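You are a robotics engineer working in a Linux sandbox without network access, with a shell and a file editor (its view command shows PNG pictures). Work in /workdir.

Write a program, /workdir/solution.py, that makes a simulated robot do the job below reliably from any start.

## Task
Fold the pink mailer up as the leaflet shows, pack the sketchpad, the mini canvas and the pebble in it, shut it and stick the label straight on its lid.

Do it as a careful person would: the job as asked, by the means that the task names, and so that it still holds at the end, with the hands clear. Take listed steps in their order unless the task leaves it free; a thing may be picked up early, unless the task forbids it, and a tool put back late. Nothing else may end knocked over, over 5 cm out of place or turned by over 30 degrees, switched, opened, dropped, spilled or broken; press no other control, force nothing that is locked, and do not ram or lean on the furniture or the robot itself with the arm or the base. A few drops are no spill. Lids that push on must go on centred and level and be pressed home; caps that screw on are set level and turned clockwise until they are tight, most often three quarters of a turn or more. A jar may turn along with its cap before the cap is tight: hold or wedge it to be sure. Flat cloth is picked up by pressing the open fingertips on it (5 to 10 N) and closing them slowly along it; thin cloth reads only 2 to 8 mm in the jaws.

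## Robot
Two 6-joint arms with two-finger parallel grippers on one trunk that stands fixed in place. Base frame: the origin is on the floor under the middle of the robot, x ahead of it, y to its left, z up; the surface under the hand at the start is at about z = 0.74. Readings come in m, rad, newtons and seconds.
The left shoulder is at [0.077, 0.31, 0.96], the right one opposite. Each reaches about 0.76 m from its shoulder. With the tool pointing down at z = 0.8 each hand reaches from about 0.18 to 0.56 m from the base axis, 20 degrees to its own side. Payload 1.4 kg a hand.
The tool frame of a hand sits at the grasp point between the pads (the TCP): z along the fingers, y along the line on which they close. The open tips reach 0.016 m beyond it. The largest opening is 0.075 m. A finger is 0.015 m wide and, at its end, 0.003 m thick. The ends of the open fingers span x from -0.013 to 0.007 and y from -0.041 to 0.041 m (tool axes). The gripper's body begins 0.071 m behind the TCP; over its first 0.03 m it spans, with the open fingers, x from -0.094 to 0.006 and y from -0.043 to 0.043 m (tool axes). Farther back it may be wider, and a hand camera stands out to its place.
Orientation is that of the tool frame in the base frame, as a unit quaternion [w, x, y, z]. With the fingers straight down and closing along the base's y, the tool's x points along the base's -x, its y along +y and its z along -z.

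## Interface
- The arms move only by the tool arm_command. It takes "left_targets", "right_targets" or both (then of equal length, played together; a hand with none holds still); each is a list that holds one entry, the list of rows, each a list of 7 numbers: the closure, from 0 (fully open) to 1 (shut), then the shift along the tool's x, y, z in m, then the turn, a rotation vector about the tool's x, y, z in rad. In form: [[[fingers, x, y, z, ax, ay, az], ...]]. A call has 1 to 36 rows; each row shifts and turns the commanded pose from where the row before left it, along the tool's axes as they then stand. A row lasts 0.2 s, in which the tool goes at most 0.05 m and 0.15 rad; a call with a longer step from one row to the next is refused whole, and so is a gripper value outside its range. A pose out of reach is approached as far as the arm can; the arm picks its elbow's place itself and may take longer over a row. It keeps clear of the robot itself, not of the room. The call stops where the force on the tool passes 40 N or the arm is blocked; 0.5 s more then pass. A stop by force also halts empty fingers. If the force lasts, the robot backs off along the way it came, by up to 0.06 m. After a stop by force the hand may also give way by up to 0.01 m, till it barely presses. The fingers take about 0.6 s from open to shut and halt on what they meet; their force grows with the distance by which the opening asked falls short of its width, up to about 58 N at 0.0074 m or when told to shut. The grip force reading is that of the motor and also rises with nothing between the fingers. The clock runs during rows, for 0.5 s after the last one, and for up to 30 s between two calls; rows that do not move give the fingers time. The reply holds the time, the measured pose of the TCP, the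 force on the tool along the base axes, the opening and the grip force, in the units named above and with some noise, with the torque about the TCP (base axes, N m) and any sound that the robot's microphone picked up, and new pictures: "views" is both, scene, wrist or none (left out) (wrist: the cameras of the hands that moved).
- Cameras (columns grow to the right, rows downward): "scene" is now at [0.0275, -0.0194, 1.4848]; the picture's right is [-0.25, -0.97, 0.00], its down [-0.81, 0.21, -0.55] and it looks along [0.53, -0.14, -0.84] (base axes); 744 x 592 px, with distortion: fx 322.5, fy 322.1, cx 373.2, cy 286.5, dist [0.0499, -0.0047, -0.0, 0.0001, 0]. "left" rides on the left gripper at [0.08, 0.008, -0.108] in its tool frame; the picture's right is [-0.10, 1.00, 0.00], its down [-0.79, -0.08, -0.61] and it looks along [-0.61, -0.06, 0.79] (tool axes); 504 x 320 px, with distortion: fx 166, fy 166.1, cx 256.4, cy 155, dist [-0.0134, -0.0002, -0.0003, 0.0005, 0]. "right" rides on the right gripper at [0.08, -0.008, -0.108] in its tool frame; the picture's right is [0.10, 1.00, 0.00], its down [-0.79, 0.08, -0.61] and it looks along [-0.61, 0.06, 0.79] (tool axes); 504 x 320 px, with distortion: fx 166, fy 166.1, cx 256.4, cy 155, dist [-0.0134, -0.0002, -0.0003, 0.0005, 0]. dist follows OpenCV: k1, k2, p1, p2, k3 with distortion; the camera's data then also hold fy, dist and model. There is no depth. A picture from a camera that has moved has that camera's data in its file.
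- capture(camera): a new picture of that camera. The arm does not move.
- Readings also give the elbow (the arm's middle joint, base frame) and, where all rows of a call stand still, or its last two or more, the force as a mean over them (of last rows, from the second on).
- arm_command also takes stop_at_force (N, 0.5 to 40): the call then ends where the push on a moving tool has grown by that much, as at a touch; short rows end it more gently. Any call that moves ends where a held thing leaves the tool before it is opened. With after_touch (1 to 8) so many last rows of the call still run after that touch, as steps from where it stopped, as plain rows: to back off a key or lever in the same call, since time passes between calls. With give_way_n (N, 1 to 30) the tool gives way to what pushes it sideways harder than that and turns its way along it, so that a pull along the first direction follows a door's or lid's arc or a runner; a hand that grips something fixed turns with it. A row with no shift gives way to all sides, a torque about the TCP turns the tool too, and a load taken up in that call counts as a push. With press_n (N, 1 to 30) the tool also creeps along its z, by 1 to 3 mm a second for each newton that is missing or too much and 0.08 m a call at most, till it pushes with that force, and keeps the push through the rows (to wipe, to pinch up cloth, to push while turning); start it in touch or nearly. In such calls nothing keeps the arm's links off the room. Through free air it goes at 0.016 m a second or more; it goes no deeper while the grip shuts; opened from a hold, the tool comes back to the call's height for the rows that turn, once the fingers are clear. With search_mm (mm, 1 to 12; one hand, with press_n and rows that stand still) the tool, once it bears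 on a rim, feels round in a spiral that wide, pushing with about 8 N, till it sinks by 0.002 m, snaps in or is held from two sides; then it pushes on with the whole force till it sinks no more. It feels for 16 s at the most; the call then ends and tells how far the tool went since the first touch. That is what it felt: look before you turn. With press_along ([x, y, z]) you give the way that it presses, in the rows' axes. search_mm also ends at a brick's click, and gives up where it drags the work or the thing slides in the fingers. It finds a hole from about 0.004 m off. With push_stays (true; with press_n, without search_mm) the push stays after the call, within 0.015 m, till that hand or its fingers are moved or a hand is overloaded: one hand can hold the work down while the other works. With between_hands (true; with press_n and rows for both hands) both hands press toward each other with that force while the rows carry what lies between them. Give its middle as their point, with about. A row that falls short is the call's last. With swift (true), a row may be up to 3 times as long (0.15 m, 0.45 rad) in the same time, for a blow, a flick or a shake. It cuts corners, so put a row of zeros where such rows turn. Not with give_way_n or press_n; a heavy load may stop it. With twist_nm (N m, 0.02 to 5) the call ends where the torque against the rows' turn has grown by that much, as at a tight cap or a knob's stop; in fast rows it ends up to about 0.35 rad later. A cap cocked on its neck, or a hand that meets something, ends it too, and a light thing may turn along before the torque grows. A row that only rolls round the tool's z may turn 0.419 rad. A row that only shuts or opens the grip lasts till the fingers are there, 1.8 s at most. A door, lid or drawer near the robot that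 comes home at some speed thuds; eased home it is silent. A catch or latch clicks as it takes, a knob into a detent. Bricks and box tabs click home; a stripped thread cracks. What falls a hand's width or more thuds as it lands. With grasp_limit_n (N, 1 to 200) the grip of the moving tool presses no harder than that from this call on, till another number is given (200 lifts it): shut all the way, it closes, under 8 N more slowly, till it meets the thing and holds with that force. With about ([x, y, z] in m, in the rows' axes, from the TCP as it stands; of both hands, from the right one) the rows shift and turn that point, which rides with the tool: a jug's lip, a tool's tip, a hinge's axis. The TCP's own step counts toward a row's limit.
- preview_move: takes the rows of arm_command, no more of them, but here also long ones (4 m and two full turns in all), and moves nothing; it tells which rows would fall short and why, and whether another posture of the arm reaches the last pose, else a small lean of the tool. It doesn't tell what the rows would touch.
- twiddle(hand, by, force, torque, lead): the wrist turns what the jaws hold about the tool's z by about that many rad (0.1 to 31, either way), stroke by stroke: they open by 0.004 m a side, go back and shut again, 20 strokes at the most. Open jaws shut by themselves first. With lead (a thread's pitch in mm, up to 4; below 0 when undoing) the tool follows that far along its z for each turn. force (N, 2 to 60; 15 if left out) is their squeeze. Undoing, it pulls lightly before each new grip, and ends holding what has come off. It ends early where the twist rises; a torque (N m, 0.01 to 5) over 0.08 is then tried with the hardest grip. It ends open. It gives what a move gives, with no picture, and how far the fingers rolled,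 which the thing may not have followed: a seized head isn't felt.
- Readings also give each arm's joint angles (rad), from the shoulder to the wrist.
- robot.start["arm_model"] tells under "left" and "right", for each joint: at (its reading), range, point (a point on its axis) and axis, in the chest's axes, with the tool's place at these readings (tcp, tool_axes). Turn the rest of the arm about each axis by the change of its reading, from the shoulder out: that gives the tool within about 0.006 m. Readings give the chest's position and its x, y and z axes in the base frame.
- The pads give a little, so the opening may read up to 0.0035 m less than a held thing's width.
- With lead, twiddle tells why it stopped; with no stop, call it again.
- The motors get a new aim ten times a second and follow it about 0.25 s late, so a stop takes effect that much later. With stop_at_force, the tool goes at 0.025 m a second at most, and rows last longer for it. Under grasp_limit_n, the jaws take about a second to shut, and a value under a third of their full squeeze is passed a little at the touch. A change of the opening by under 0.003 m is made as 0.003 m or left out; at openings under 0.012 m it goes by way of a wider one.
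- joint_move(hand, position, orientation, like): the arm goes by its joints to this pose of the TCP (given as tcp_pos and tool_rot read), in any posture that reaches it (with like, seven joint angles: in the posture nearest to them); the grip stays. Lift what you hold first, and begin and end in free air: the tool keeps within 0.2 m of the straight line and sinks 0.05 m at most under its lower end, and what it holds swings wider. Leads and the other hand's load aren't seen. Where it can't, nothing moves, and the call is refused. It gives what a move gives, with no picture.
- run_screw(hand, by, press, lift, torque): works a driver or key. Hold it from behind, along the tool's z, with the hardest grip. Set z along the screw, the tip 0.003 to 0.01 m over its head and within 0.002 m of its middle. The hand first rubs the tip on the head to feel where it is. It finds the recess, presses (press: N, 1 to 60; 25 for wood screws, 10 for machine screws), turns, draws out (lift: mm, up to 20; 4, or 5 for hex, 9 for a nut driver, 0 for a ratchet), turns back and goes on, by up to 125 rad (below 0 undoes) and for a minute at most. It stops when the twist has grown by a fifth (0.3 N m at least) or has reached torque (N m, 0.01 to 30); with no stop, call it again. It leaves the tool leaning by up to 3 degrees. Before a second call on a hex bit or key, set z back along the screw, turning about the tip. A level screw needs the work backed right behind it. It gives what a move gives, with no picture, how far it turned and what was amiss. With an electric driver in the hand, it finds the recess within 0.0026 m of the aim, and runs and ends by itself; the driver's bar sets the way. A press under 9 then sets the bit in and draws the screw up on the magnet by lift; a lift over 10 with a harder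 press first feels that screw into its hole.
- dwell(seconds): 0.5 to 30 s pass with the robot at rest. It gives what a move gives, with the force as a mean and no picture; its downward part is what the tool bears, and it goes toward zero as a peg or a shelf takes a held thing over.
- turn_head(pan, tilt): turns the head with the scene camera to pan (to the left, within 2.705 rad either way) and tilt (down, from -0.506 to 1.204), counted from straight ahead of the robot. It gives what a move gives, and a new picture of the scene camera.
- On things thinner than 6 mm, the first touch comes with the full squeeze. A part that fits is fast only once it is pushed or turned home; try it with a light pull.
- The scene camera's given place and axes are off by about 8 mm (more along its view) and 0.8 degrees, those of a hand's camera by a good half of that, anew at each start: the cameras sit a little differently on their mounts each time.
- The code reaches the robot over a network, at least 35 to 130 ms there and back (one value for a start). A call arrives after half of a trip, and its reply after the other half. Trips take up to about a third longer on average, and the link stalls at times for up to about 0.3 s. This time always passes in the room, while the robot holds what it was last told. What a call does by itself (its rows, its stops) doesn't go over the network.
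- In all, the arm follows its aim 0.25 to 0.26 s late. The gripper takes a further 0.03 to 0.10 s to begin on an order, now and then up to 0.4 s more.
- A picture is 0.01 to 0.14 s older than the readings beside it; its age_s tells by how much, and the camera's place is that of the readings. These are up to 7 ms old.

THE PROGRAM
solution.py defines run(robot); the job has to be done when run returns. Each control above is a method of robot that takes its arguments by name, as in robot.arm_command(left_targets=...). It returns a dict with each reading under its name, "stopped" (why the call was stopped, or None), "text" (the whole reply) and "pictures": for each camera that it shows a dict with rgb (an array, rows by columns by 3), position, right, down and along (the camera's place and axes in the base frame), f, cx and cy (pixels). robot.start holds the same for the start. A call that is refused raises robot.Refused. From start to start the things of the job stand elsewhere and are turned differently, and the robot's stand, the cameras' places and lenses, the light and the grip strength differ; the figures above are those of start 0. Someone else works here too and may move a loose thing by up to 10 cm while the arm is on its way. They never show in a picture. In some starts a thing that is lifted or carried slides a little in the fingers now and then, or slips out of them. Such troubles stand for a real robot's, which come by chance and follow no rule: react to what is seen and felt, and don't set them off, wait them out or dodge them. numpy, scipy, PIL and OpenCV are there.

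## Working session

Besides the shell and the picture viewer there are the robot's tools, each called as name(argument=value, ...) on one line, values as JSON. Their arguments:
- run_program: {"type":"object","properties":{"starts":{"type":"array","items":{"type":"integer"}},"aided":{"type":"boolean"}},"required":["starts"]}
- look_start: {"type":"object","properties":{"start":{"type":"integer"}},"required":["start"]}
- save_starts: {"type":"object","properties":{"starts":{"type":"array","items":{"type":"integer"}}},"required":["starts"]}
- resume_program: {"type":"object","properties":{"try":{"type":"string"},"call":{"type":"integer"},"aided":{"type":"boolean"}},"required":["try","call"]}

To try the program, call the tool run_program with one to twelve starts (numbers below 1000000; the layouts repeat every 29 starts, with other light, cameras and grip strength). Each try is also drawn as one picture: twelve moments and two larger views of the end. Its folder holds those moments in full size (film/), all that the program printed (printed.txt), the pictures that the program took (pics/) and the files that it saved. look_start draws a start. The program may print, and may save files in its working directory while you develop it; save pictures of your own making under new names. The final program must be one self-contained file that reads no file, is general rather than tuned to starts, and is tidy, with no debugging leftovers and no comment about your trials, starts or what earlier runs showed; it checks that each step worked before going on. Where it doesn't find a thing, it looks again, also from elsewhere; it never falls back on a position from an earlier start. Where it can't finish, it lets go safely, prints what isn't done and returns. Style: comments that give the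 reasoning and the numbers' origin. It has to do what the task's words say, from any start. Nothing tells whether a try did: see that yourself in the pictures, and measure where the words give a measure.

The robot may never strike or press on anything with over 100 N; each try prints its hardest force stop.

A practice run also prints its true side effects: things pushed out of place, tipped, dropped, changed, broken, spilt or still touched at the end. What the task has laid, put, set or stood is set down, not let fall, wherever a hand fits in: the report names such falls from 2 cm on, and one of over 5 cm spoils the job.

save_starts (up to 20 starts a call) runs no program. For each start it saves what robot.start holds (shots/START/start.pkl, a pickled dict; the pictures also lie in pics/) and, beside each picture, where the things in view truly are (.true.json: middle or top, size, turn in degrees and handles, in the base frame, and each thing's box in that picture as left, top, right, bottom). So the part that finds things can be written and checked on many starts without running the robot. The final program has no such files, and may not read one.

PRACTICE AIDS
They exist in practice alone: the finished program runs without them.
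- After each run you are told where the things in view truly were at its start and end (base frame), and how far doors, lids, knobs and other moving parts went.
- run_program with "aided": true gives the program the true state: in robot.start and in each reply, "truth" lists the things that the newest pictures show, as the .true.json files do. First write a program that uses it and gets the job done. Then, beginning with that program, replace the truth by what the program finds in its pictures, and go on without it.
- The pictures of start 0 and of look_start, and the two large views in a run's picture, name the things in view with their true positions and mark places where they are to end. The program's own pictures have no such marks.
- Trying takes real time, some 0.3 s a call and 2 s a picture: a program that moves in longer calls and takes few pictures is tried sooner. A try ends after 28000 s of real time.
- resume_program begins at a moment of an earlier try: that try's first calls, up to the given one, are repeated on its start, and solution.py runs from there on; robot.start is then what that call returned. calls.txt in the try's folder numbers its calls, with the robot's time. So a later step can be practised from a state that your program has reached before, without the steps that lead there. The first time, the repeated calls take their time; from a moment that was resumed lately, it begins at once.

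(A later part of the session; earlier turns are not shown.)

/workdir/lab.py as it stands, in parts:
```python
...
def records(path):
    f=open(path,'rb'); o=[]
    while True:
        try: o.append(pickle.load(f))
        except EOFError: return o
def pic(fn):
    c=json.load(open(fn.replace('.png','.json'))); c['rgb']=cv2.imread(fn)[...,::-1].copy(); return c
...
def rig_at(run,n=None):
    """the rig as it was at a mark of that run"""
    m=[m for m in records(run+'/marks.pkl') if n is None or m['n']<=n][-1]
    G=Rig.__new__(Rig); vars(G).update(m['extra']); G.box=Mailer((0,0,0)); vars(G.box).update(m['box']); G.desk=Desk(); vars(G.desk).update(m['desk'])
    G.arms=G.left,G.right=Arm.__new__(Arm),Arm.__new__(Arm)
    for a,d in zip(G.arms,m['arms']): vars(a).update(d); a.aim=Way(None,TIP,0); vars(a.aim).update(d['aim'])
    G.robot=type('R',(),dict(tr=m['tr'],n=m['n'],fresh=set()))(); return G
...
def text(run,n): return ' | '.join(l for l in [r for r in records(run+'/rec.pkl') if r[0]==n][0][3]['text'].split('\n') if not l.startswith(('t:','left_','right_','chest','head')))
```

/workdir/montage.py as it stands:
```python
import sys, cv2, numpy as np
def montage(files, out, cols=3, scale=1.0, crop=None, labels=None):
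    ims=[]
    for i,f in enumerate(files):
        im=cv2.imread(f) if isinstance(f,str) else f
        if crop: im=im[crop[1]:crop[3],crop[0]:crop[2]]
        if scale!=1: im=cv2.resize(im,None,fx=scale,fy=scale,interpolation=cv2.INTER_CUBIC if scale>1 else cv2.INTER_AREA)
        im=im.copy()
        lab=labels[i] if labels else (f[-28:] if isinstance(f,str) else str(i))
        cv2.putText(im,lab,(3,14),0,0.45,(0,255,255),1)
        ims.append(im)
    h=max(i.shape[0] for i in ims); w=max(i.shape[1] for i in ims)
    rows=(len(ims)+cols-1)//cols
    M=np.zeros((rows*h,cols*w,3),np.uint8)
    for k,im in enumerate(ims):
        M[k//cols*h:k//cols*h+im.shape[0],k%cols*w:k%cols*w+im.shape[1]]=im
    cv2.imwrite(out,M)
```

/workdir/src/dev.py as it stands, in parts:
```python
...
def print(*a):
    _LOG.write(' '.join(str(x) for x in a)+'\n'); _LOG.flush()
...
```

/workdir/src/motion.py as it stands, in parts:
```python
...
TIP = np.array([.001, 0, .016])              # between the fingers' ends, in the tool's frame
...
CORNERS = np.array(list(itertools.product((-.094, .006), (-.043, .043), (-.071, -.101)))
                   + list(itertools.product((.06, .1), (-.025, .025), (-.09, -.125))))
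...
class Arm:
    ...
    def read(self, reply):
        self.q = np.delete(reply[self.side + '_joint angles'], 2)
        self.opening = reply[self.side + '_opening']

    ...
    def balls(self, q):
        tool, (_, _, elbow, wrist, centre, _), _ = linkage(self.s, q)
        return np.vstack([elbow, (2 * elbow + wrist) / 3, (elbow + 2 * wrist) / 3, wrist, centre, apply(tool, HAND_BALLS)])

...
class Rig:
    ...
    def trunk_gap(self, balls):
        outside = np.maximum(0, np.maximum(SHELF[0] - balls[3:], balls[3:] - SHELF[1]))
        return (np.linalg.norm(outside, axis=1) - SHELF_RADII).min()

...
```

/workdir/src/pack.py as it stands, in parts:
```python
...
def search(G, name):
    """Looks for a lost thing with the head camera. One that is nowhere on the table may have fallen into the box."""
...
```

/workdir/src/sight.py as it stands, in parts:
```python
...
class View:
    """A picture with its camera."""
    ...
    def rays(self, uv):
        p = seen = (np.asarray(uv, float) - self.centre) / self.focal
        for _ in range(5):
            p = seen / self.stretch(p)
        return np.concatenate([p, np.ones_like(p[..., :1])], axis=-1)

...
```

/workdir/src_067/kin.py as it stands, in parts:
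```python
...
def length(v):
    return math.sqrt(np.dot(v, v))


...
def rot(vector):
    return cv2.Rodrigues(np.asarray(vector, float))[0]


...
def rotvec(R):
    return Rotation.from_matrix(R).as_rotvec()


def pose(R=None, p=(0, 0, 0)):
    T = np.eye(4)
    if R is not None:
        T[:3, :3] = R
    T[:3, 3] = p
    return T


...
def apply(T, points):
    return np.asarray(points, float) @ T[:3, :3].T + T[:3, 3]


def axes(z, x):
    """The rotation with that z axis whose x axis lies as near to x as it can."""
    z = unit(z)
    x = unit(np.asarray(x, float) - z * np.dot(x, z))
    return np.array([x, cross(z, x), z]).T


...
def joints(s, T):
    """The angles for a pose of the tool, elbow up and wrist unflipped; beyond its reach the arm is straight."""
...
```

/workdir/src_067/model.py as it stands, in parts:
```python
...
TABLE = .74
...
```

```bash
cd /workdir && cat > t11.py <<'E'
from lab import *
for run in ['runs/068_start7','runs/068_start5','runs/068_start13','runs/068_start16','runs/068_start8','runs/068_start9']:
    rec=records(run+'/rec.pkl'); ms=records(run+'/marks.pkl')
    for n,nm,k,d in rec:
        if nm!='arm_command' or 'right_targets' not in k or n>125: continue
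        G=rig_at(run,n+8); a=G.right; a.read(d); T=a.tcp
        tilt=np.degrees(np.arccos(-T[2,2]))
        tip=apply(T,TIP)
        if tilt>46 and tip[2]<.79 and not d['stopped']:
            C=apply(T,CORNERS); i=C[:,2].argmin()
            print(run[-7:],n,'tilt %.0f'%tilt,'Rz',T[2,:3],'low %.0f'%((C[i,2]-TABLE)*1000),CORNERS[i]*1000,'F',np.round(d['right_force']),'M %.1f'%length(d['right_moment']),'g%.0f'%(a.opening*1000))
E
python3 t11.py | cut -c1-150
```

```text
_start7 17 tilt 47 Rz [ 0.   -0.74 -0.68] low 51 [-94.  43. -71.] F [ 1. -1. 14.] M 0.2 g57
_start7 25 tilt 48 Rz [-0.1   0.73 -0.67] low 51 [  6. -43. -71.] F [ 2.  4. 14.] M 0.2 g56
_start7 33 tilt 59 Rz [-0.14 -0.85 -0.52] low 31 [  6.  43. -71.] F [ 1. -3. 13.] M 0.0 g50
_start7 36 tilt 59 Rz [-0.13 -0.84 -0.52] low 29 [  6.  43. -71.] F [-1. -1. 16.] M 0.2 g42
_start7 39 tilt 56 Rz [-0.15 -0.82 -0.56] low 16 [  6.  43. -71.] F [-0. -0. 11.] M 0.2 g3
_start7 49 tilt 58 Rz [-0.   -0.85 -0.53] low 33 [  6.  43. -71.] F [-0. -2. 14.] M 0.1 g50
_start7 52 tilt 57 Rz [-0.01 -0.84 -0.54] low 33 [  6.  43. -71.] F [-1. -0. 14.] M 0.1 g44
_start7 55 tilt 54 Rz [-0.01 -0.8  -0.59] low 20 [  6.  43. -71.] F [-1.  0. 10.] M 0.4 g2
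_start7 65 tilt 59 Rz [-0.15  0.84 -0.51] low 32 [  6. -43. -71.] F [ 3.  3. 13.] M 0.1 g50
_start7 68 tilt 59 Rz [-0.16  0.84 -0.52] low 30 [  6. -43. -71.] F [ 0.  1. 14.] M 0.1 g43
_start7 71 tilt 56 Rz [-0.15  0.82 -0.55] low 16 [  6. -43. -71.] F [ 1. -3. 13.] M 0.2 g3
_start7 81 tilt 56 Rz [-0.02  0.83 -0.56] low 29 [  6. -43. -71.] F [ 2. -3.  9.] M 0.3 g31
_start7 84 tilt 57 Rz [-0.02  0.84 -0.54] low 35 [  6. -43. -71.] F [-1. -0. 16.] M 0.1 g48
_start7 87 tilt 53 Rz [ 0.   0.8 -0.6] low 22 [-94. -43. -71.] F [-2. -0. 17.] M 0.7 g3
_start5 17 tilt 47 Rz [-0.   -0.73 -0.69] low 50 [  6.  43. -71.] F [ 0. -3. 13.] M 0.1 g57
_start5 25 tilt 47 Rz [-0.    0.74 -0.68] low 52 [  6. -43. -71.] F [-2.  3. 15.] M 0.2 g57
_start5 33 tilt 58 Rz [-0.07 -0.85 -0.52] low 31 [  6.  43. -71.] F [ 0. -4. 13.] M 0.1 g50
_start5 36 tilt 55 Rz [-0.08 -0.81 -0.58] low 18 [  6.  43. -71.] F [ 0.  0. 10.] M 0.2 g2
_start5 46 tilt 55 Rz [-0.03 -0.82 -0.58] low 22 [  6.  43. -71.] F [ 0. -1.  9.] M 0.1 g13
_start5 49 tilt 57 Rz [-0.01 -0.84 -0.54] low 34 [  6.  43. -71.] F [-1. -3. 14.] M 0.0 g50
_start5 52 tilt 57 Rz [-0.   -0.84 -0.54] low 33 [  6.  43. -71.] F [-2. -0. 14.] M 0.1 g48
_start5 55 tilt 52 Rz [ 0.   -0.79 -0.61] low 22 [-94.  43. -71.] F [-0. -3. 14.] M 1.1 g4
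_start5 65 tilt 58 Rz [-0.08  0.85 -0.53] low 34 [  6. -43. -71.] F [-2.  3. 15.] M 0.1 g50
_start5 68 tilt 55 Rz [-0.07  0.81 -0.58] low 19 [  6. -43. -71.] F [-1. -1. 12.] M 0.2 g4
_start5 85 tilt 58 Rz [-0.01  0.85 -0.53] low 35 [  6. -43. -71.] F [-1.  1. 16.] M 0.1 g50
_start5 88 tilt 53 Rz [-0.01  0.8  -0.6 ] low 23 [  6. -43. -71.] F [-1. -2. 12.] M 0.3 g2
start13 17 tilt 48 Rz [-0.01 -0.74 -0.67] low 52 [  6.  43. -71.] F [ 2. -3. 14.] M 0.2 g56
start13 25 tilt 47 Rz [ 0.    0.74 -0.68] low 52 [-94. -43. -71.] F [-1.  3. 13.] M 0.2 g57
start13 33 tilt 59 Rz [-0.01 -0.85 -0.52] low 35 [  6.  43. -71.] F [ 0. -4. 14.] M 0.1 g51
start13 36 tilt 55 Rz [-0.   -0.82 -0.57] low 22 [  6.  43. -71.] F [-3.  1. 13.] M 0.2 g3
start13 46 tilt 59 Rz [-0.   -0.85 -0.52] low 35 [  6.  43. -71.] F [ 0. -3. 16.] M 0.1 g49
start13 49 tilt 53 Rz [-0.01 -0.8  -0.6 ] low 23 [  6.  43. -71.] F [-1.  2. 12.] M 0.3 g2
start13 65 tilt 58 Rz [-0.08  0.85 -0.53] low 33 [  6. -43. -71.] F [-1.  2. 13.] M 0.2 g50
start13 68 tilt 56 Rz [-0.09  0.82 -0.56] low 25 [  6. -43. -71.] F [ 1. -0. 13.] M 0.1 g23
start13 71 tilt 55 Rz [-0.09  0.82 -0.57] low 20 [  6. -43. -71.] F [-0. -1. 11.] M 0.3 g2
start13 88 tilt 55 Rz [-0.04  0.82 -0.57] low 27 [  6. -43. -71.] F [-2.  1.  8.] M 0.1 g24
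start13 91 tilt 57 Rz [-0.01  0.84 -0.54] low 34 [  6. -43. -71.] F [-1.  3. 15.] M 0.1 g50
start13 94 tilt 57 Rz [-0.02  0.84 -0.55] low 33 [  6. -43. -71.] F [ 0.  0. 15.] M 0.0 g46
start13 97 tilt 53 Rz [ 0.    0.79 -0.61] low 22 [-94. -43. -71.] F [-1.  0. 13.] M 0.3 g3
start16 17 tilt 47 Rz [-0.02 -0.73 -0.68] low 51 [  6.  43. -71.] F [ 3. -3. 11.] M 0.2 g57
start16 25 tilt 58 Rz [-0.02 -0.84 -0.54] low 35 [  6.  43. -71.] F [ 3. -0. 14.] M 0.2 g49
start16 28 tilt 57 Rz [-0.02 -0.84 -0.55] low 32 [  6.  43. -71.] F [ 0.  1. 16.] M 0.1 g44
start16 31 tilt 54 Rz [-0.01 -0.8  -0.59] low 20 [  6.  43. -71.] F [-1.  4. 12.] M 0.2 g2
start16 41 tilt 58 Rz [-0.02 -0.85 -0.53] low 33 [  6.  43. -71.] F [ 3. -4. 14.] M 0.2 g50
start16 44 tilt 56 Rz [-0.03 -0.83 -0.55] low 33 [  6.  43. -71.] F [-0.  2. 18.] M 0.1 g44
start16 47 tilt 51 Rz [-0.02 -0.78 -0.63] low 23 [  6.  43. -71.] F [ 0.  3. 14.] M 0.8 g3
start16 57 tilt 59 Rz [-0.01  0.85 -0.52] low 33 [  6. -43. -71.] F [-2.  2. 14.] M 0.1 g50
start16 60 tilt 58 Rz [-0.01  0.84 -0.54] low 33 [  6. -43. -71.] F [ 0.  1. 15.] M 0.1 g44
start16 63 tilt 55 Rz [-0.02  0.82 -0.57] low 20 [  6. -43. -71.] F [ 1. -2. 12.] M 0.3 g3
start16 80 tilt 48 Rz [ 0.08  0.74 -0.67] low 45 [-94. -43. -71.] F [-1.  4. 14.] M 0.5 g59
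start16 88 tilt 59 Rz [ 0.13  0.85 -0.51] low 19 [-94. -43. -71.] F [-2.  1. 14.] M 0.1 g51
start16 91 tilt 59 Rz [ 0.11  0.85 -0.52] low 20 [-94. -43. -71.] F [-2. -1. 14.] M 0.1 g44
start16 94 tilt 55 Rz [ 0.11  0.81 -0.58] low 9 [-94. -43. -71.] F [ 0. -3. 11.] M 0.4 g3
_start8 17 tilt 47 Rz [ 0.03 -0.73 -0.68] low 47 [-94.  43. -71.] F [-3. -2. 12.] M 0.1 g57
_start8 26 tilt 54 Rz [-0.35  0.73 -0.59] low 59 [100. -25. -90.] F [ 0.  0. -2.] M 0.1 g71
_start8 37 tilt 60 Rz [-0.19 -0.85 -0.49] low 28 [  6.  43. -71.] F [-2. -1. 15.] M 0.0 g51
_start8 40 tilt 60 Rz [-0.19 -0.84 -0.51] low 28 [  6.  43. -71.] F [-4.  0. 14.] M 0.2 g47
_start8 43 tilt 57 Rz [-0.22 -0.81 -0.54] low 16 [  6.  43. -71.] F [-2.  5. 11.] M 0.3 g7
_start8 53 tilt 57 Rz [ 0.01 -0.84 -0.55] low 33 [-94.  43. -71.] F [-12.  -7.  26.] M 0.7 g50
_start8 69 tilt 61 Rz [-0.27  0.83 -0.48] low 41 [100. -25. -90.] F [ 1.  0. -1.] M 0.1 g66
_start8 81 tilt 61 Rz [-0.27  0.83 -0.48] low 45 [100. -25. -90.] F [ 0.  0. -2.] M 0.0 g60
_start9 17 tilt 47 Rz [ 0.03 -0.74 -0.68] low 39 [-94.  43. -71.] F [-4. -2.  9.] M 0.2 g55
_start9 26 tilt 51 Rz [-0.57 -0.52 -0.63] low 32 [100.  25. -90.] F [-7. -3.  6.] M 0.8 g67
```

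```bash
cd /workdir && ls runs/031_start7/pics/*.png; ls runs/068_start8/pics/*.png | head -20 | tr '\n' ' '; grep -n "5[0-9] \|6[0-9] " runs/068_start8/calls.txt | sed -n 1,3p | cut -c1-200
```

```text
runs/031_start7/pics/000_left.png
runs/031_start7/pics/000_right.png
runs/031_start7/pics/000_scene.png
runs/031_start7/pics/005_right.png
runs/031_start7/pics/006_left.png
runs/031_start7/pics/011_right.png
runs/031_start7/pics/012_left.png
runs/068_start8/pics/000_left.png runs/068_start8/pics/000_right.png runs/068_start8/pics/000_scene.png runs/068_start8/pics/006_scene.png runs/068_start8/pics/009_left.png runs/068_start8/pics/013_right.png runs/068_start8/pics/016_scene.png runs/068_start8/pics/018_right.png runs/068_start8/pics/026_right.png runs/068_start8/pics/029_right.png runs/068_start8/pics/038_scene.png runs/068_start8/pics/040_right.png runs/068_start8/pics/041_right.png runs/068_start8/pics/044_right.png runs/068_start8/pics/063_right.png runs/068_start8/pics/065_right.png runs/068_start8/pics/079_scene.png runs/068_start8/pics/081_right.png runs/068_start8/pics/082_right.png runs/068_start8/pics/085_right.png 50:50 124.5 s capture
51:51 127.7 s arm_command
52:52 129.1 s arm_command
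```

```bash
cd /workdir && python3 -c "
from montage import montage
r='runs/031_start7/pics/'
montage([r+f for f in ['005_right.png','006_left.png','011_right.png','012_left.png']],'m1.png',cols=2,scale=1.6)
"
```

```text
(no output)
```

View /workdir/m1.png

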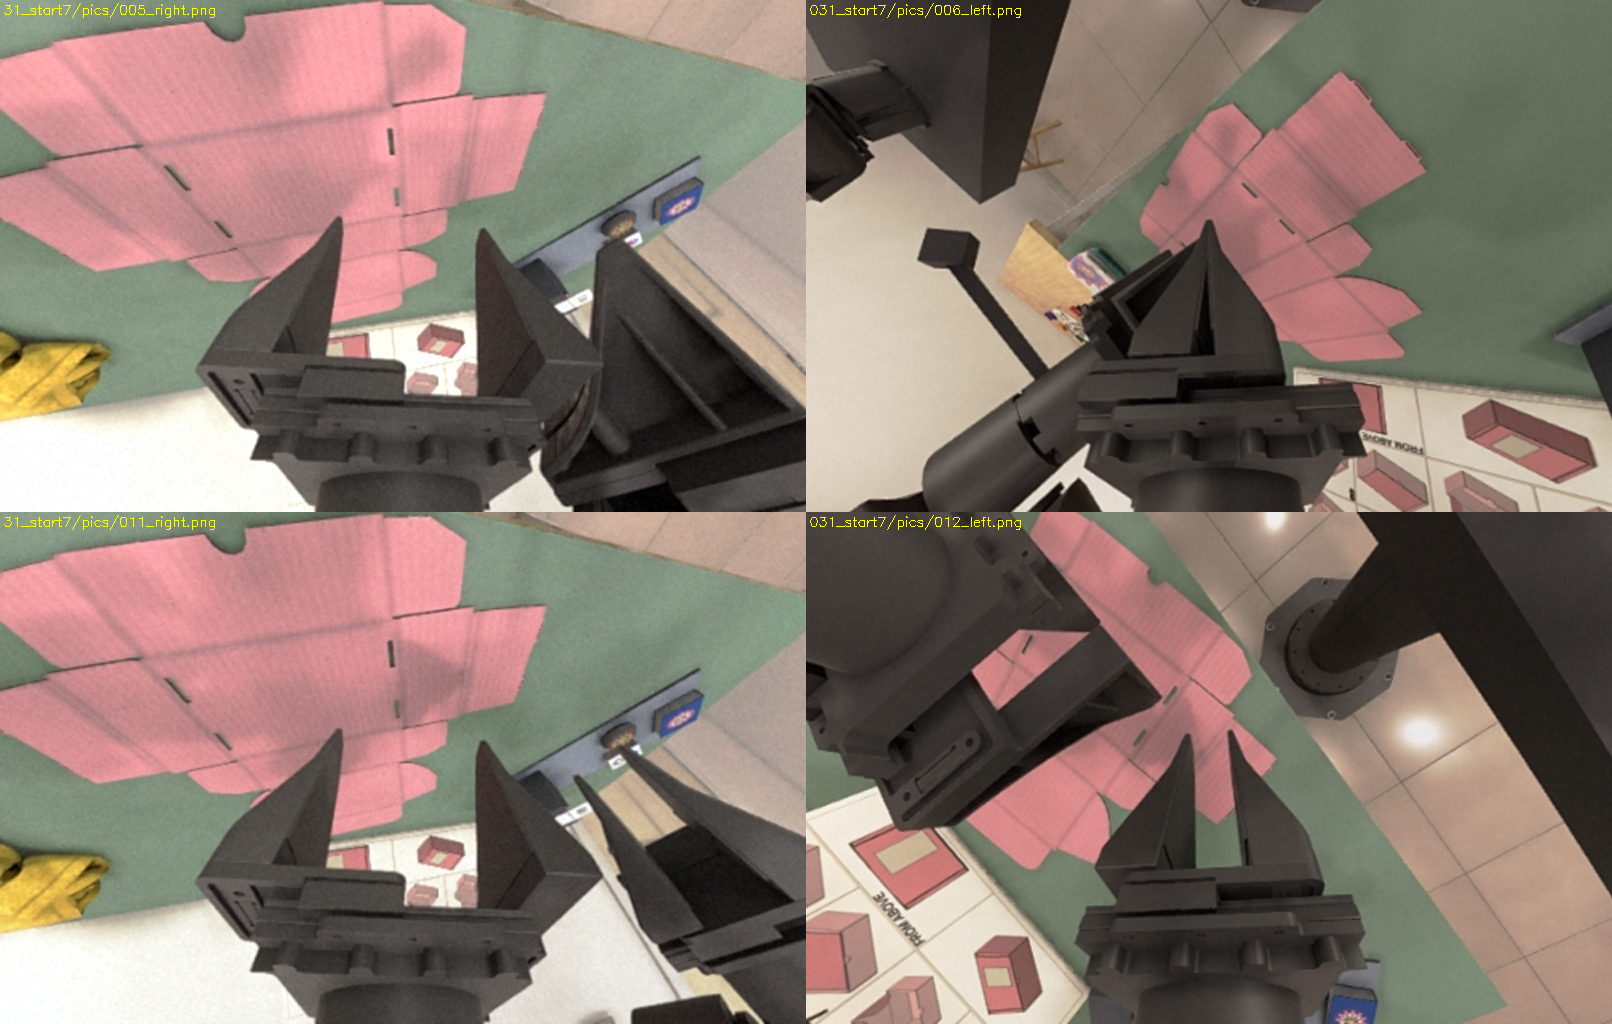

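```bash
cd /workdir && cat > t11.py <<'E'
from lab import *
v=View(pic('runs/031_start7/pics/005_right.png'))
C=np.array([.08,-.008,-.108]); R=axes([-.61,.06,.79],[.10,1,0])
for name,uv in [('tipL',(338,218)),('tipR',(484,229)),('wideL',(199,367)),('wideR',(602,367)),('kneeL',(245,300)),('padbaseL',(327,352)),('padbaseR',(478,358)),('backL',(235,425)),('railL',(252,455)),('railR',(545,450))]:
    r=R@v.rays((np.array(uv)+.5)/1.6-.5); t=(.0065-C[0])/r[0]; print(name,np.round((C+t*r)*1000))
E
python3 t11.py
```

```text
tipL [  7. -38.   7.]
tipR [ 7. 38.  9.]
wideL [  7. -58. -72.]
wideR [  7.  60. -66.]
kneeL [  7. -57. -48.]
padbaseL [  7. -25. -65.]
padbaseR [  7.  20. -65.]
backL [  7. -42. -85.]
railL [  7. -35. -91.]
railR [  7.  32. -88.]
```

```bash
cd /workdir && python3 -c "
from lab import *
r='runs/068_start8'
for n,nm,k,d in records(r+'/rec.pkl'):
    if n in (24,25,37,52,53,55,56,57,67,68): print(n,np.round(d['right_force']),d['right_moment'],np.round(d['right_joint angles'],2),d['right_tcp_pos'],d['right_elbow'],text(r,n)[:330] if n in (25,56) else '')
montage([r+'/pics/079_scene.png','runs/068_start9/pics/006_scene.png'],'m1.png',cols=2)
"
```

```text
24 [ 2.  2. 18.] [-0.55, 0.08, -0.01] [0.76 1.22 0.   0.82 0.84 2.04 1.07] [0.4916, 0.0522, 0.7557] [0.255, -0.1159, 1.051] 
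25 [-1. -0. -0.] [0.01, -0.05, 0.01] [ 0.59  0.79  0.    2.05 -0.72  1.6   1.19] [0.484, 0.0261, 0.7887] [0.233, -0.185, 1.1458] right joints allow a turn about the tool's z of: [0.873, -3.316] | stops so far: 1 | stopped in row 11 (right hand): the arm was blocked (hand on something outside); the commanded pose is now the measured one
37 [-2. -1. 15.] [0.0, -0.02, 0.03] [0.4  1.31 0.   0.89 1.35 2.54 0.75] [0.4758, -0.2547, 0.7663] [0.3139, -0.1932, 1.0271] 
52 [ 0. -0. 18.] [0.52, -0.12, 0.05] [0.16 0.48 0.   2.24 0.39 1.52 0.47] [0.3166, -0.2296, 0.7556] [0.199, -0.278, 1.1948] 
53 [-12.  -7.  26.] [0.22, -0.65, -0.13] [0.55 1.17 0.   1.3  1.52 2.11 1.13] [0.3209, -0.2, 0.7667] [0.2841, -0.1618, 1.064] 
55 [ 0. -0. 20.] [0.55, -0.18, 0.09] [0.21 0.5  0.   2.19 0.45 1.55 0.53] [0.3163, -0.2203, 0.7565] [0.2039, -0.27, 1.191] 
56 [-4. -1. 10.] [0.17, -0.52, 0.01] [0.56 1.16 0.   1.29 1.53 2.1  1.13] [0.3198, -0.1948, 0.7707] [0.282, -0.1608, 1.0662] right joints allow a turn about the tool's z of: [0.873, -3.316] | stops so far: 2, the hardest at 40 N | stopped in row 11 (right hand): the force on the tool passed its limit at 40 N (the readings are from after the stop); the commanded pose is now the measured one
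57 [1. 0. 0.] [-0.01, 0.03, 0.02] [0.57 1.15 0.   1.22 1.53 2.11 1.09] [0.3379, -0.182, 0.7757] [0.2791, -0.1581, 1.067] 
67 [ 2.  2. 17.] [-0.49, 0.12, -0.07] [0.52 1.13 0.   1.01 0.61 1.96 0.76] [0.5617, -0.0516, 0.7553] [0.285, -0.1707, 1.0722] 
68 [-1.  0.  0.] [0.03, -0.05, 0.02] [ 0.24  0.92  0.    1.98 -0.88  1.2   1.09] [0.5547, -0.0817, 0.7871] [0.2828, -0.246, 1.1212] 
```

View /workdir/m1.png

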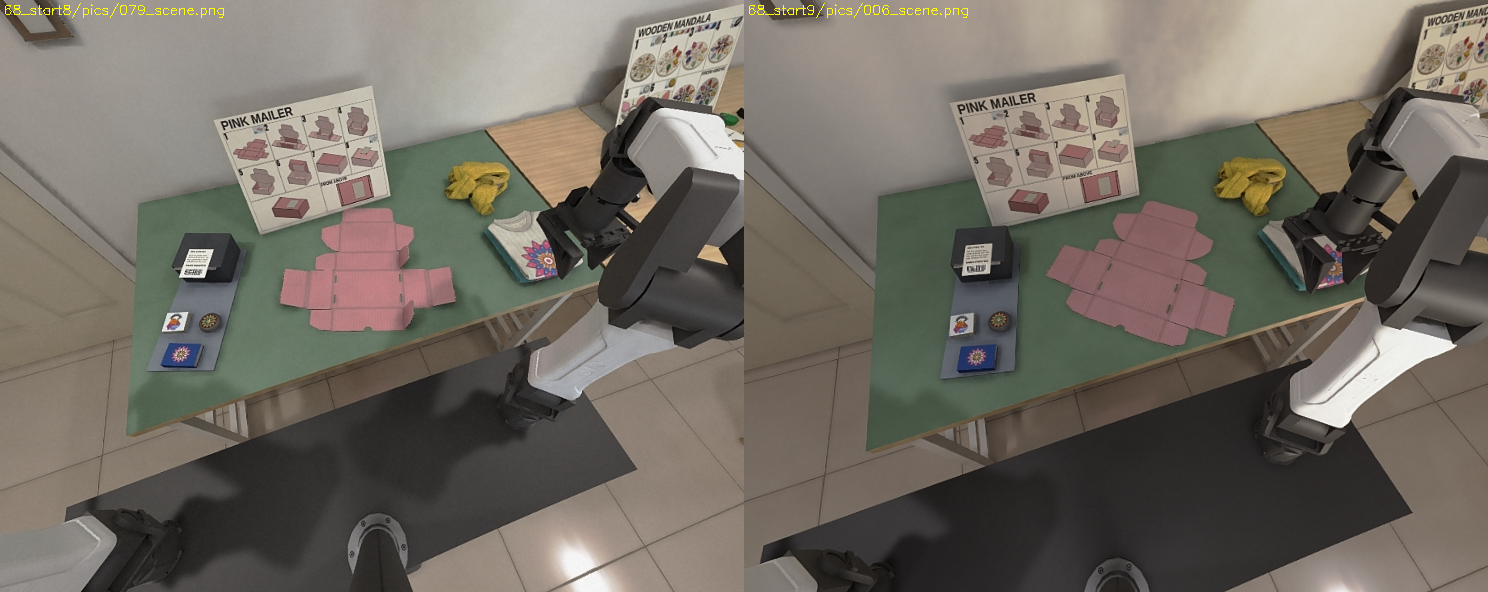

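```bash
cd /workdir && cat > t11.py <<'E'
from lab import *
from scipy.spatial.transform import Rotation as Ro
def P(d,s): w,x,y,z=d[s+'_tool_rot']; return pose(Ro.from_quat([x,y,z,w]).as_matrix(),d[s+'_tcp_pos'])
out=[]
for run in sorted(glob.glob('runs/06[678]_*')):
    rec=records(run+'/rec.pkl'); told={s:P(rec[0][3],s) for s in('left','right')}
    for n,nm,k,d in rec[1:]:
        if nm=='joint_move':
            w,x,y,z=k['orientation']; told[k['hand']]=pose(Ro.from_quat([x,y,z,w]).as_matrix(),k['position'])
        if nm!='arm_command': continue
        m=re.search(r'row (\d+)',d['stopped'] or '')
        for s in told:
            rows=k.get(s+'_targets',[[]])[0]
            for r in rows[:int(m[1])] if m else rows: told[s]=told[s]@pose(rot(r[4:]),r[1:4])
            if rows:
                T=P(d,s); dist=length(told[s][:3,3]-T[:3,3]); ang=length(rotvec(told[s][:3,:3].T@T[:3,:3]))
                out.append((dist,ang,run[5:],n,s,(d['stopped'] or '')[28:60],np.round(d[s+'_force']),told[s][2,3]))
        if d['stopped'] or 'out of reach' in d['text']:
            for s in told: told[s]=P(d,s)
for o in sorted([o for o in out if not o[5]],key=lambda o:-o[0])[:14]: print('%.0f %.2f'%(o[0]*1000,o[1]),*o[2:-1],'%.3f'%o[-1])
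print()
for o in [o for o in out if o[5]]: print('%.0f %.2f'%(o[0]*1000,o[1]),*o[2:-1],'%.3f'%o[-1])
E
python3 t11.py
```

```text
145 0.37 067_start4 198 left  [ 0.  0. 20.] 0.656
132 0.35 067_start13 165 left  [ 1. -1. 19.] 0.670
132 0.36 068_start13 219 left  [ 1.  1. 18.] 0.670
132 0.36 068_start13 253 left  [-2.  0. 17.] 0.671
131 0.07 067_start4 134 left  [-1.  3.  1.] 0.917
131 0.35 067_start13 206 left  [ 0.  0. 19.] 0.671
130 0.34 068_start13 290 left  [-0. -1. 18.] 0.670
130 0.35 067_start13 227 left  [-1.  0. 19.] 0.672
129 0.33 068_start16 265 left  [-1.  0. 19.] 0.664
129 0.34 067_start13 269 left  [ 1. -0. 18.] 0.673
129 0.35 067_start13 248 left  [-0.  0. 19.] 0.672
129 0.34 068_start13 172 left  [-1. -1. 17.] 0.672
127 0.32 068_start16 217 left  [ 0.  1. 17.] 0.666
124 0.32 067_start16 213 left  [-1.  1. 18.] 0.670

36 0.04 067_start16 67 right ): the force on the tool passed  [-0.  1. -0.] 0.728
147 0.40 067_start16 253 left : the arm was blocked (hand on s [ 1. -1.  0.] 0.659
134 0.35 067_start16 272 left : the arm was blocked (hand on s [ 1.  0. -0.] 0.668
90 0.26 067_start4 23 right ): the force on the tool passed  [-0.  1.  2.] 0.708
127 0.41 067_start4 50 right d): the arm was blocked (hand on [-0. -0. -0.] 0.685
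153 0.40 067_start4 230 left ): the arm was blocked (hand on  [0. 0. 1.] 0.657
154 0.40 067_start4 320 left ): the arm was blocked (hand on  [0. 0. 1.] 0.656
21 0.30 068_start13 53 right ): the force on the tool passed  [-0. -2.  5.] 0.744
8 0.01 068_start5 183 left : the held thing left the tool;  [-1.  1.  0.] 0.836
160 0.50 068_start8 25 right d): the arm was blocked (hand on [-1. -0. -0.] 0.673
84 0.28 068_start8 56 right d): the force on the tool passed [-4. -1. 10.] 0.698
62 0.19 068_start8 57 right ): the force on the tool passed  [1. 0. 0.] 0.754
151 0.47 068_start8 68 right d): the arm was blocked (hand on [-1.  0.  0.] 0.669
148 0.48 068_start8 80 right d): the arm was blocked (hand on [ 0. -0.  1.] 0.669
138 0.43 068_start8 92 right d): the arm was blocked; the com [ 0.  0. -0.] 0.660
73 0.17 068_start9 25 right d): the force on the tool passed [-1. -0.  2.] 0.709
140 0.46 068_start9 36 right d): the arm was blocked (hand on [-1. -0.  4.] 0.709
143 0.48 068_start9 47 right d): the arm was blocked (hand on [ 0. -1.  6.] 0.708
71 0.14 068_start9 59 right d): the force on the tool passed [2. 1. 2.] 0.699
75 0.13 068_start9 71 right d): the force on the tool passed [-6. -3.  9.] 0.697
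```

```bash
cd /workdir && cat >> t11.py <<'E'
print()
for run,n in (('067_start16',67),('067_start4',23),('068_start13',53),('068_start9',25),('068_start9',59),('068_start9',71)):
    d=[x for x in records('runs/'+run+'/rec.pkl') if x[0]==n][0][3]; print(run,n,np.round(d['right_joint angles'],2),text('runs/'+run,n)[60:140],[l[:40] for l in open('runs/'+run+'/log.txt').read().split(' .%d '%n)[0].split('\n') if l.startswith('>')][-1])
run='runs/068_start16'; rec=records(run+'/rec.pkl'); told={s:P(rec[0][3],s) for s in('left','right')}; G=rig_at(run,170)
for n,nm,k,d in rec[1:177]:
    if nm=='joint_move':
        w,x,y,z=k['orientation']; told[k['hand']]=pose(Ro.from_quat([x,y,z,w]).as_matrix(),k['position'])
    if nm!='arm_command': continue
    for s in told:
        for i,r in enumerate(k.get(s+'_targets',[[]])[0]):
            told[s]=told[s]@pose(rot(r[4:]),r[1:4])
            if n==175 and i>8:
                b=G.right.balls(joints(1,told[s])); print(i+1,'%.0f'%(1000*G.trunk_gap(b)),np.round(b[3:]*1000).astype(int).tolist())
E
python3 t11.py | tail -12
```

```text
71 0.14 068_start9 59 right d): the force on the tool passed [2. 1. 2.] 0.699
75 0.13 068_start9 71 right d): the force on the tool passed [-6. -3.  9.] 0.697

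067_start16 67 [0.6  0.85 0.   1.53 0.8  1.58 0.01] 094] | stops so far: 1, the hardest at 40 N | stopped in row 3 (right hand): the > raise_ear R -1 1 0 
067_start4 23 [-0.2   0.67  0.    1.87  0.15  1.6   0.21] 69] | stops so far: 1, the hardest at 40 N | stopped in row 6 (right hand): the  > raise_ear R 1 1 -24 
068_start13 53 [ 0.19  0.59  0.    2.27  0.2   2.26 -0.15] 92] | stops so far: 1, the hardest at 40 N | stopped in row 2 (right hand): the  > raise_ear R 1 -1 0 
068_start9 25 [0.19 1.22 0.   1.   1.23 2.54 0.91] 142] | stops so far: 1, the hardest at 40 N | stopped in row 13 (right hand): th > raise_ear R 1 1 -24 
068_start9 59 [0.55 1.11 0.   1.24 1.32 2.25 1.16] 316] | stops so far: 4, the hardest at 43 N | stopped in row 13 (right hand): th > raise_ear R 1 -1 -16 ease 0.91 a joint
068_start9 71 [0.56 1.1  0.   1.25 1.32 2.25 1.17] 316] | stops so far: 5, the hardest at 43 N | stopped in row 11 (right hand): th > raise_ear R 1 -1 -16 
10 4 [[256, -248, 1025], [274, -244, 954], [287, -257, 917], [300, -269, 882], [203, -196, 847], [298, -272, 832], [297, -274, 787]]
11 18 [[238, -238, 1016], [257, -232, 945], [273, -247, 910], [288, -261, 876], [194, -191, 831], [290, -267, 827], [293, -272, 783]]
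12 22 [[222, -228, 1002], [241, -220, 931], [258, -237, 898], [276, -254, 866], [183, -189, 811], [281, -263, 817], [285, -271, 774]]
```

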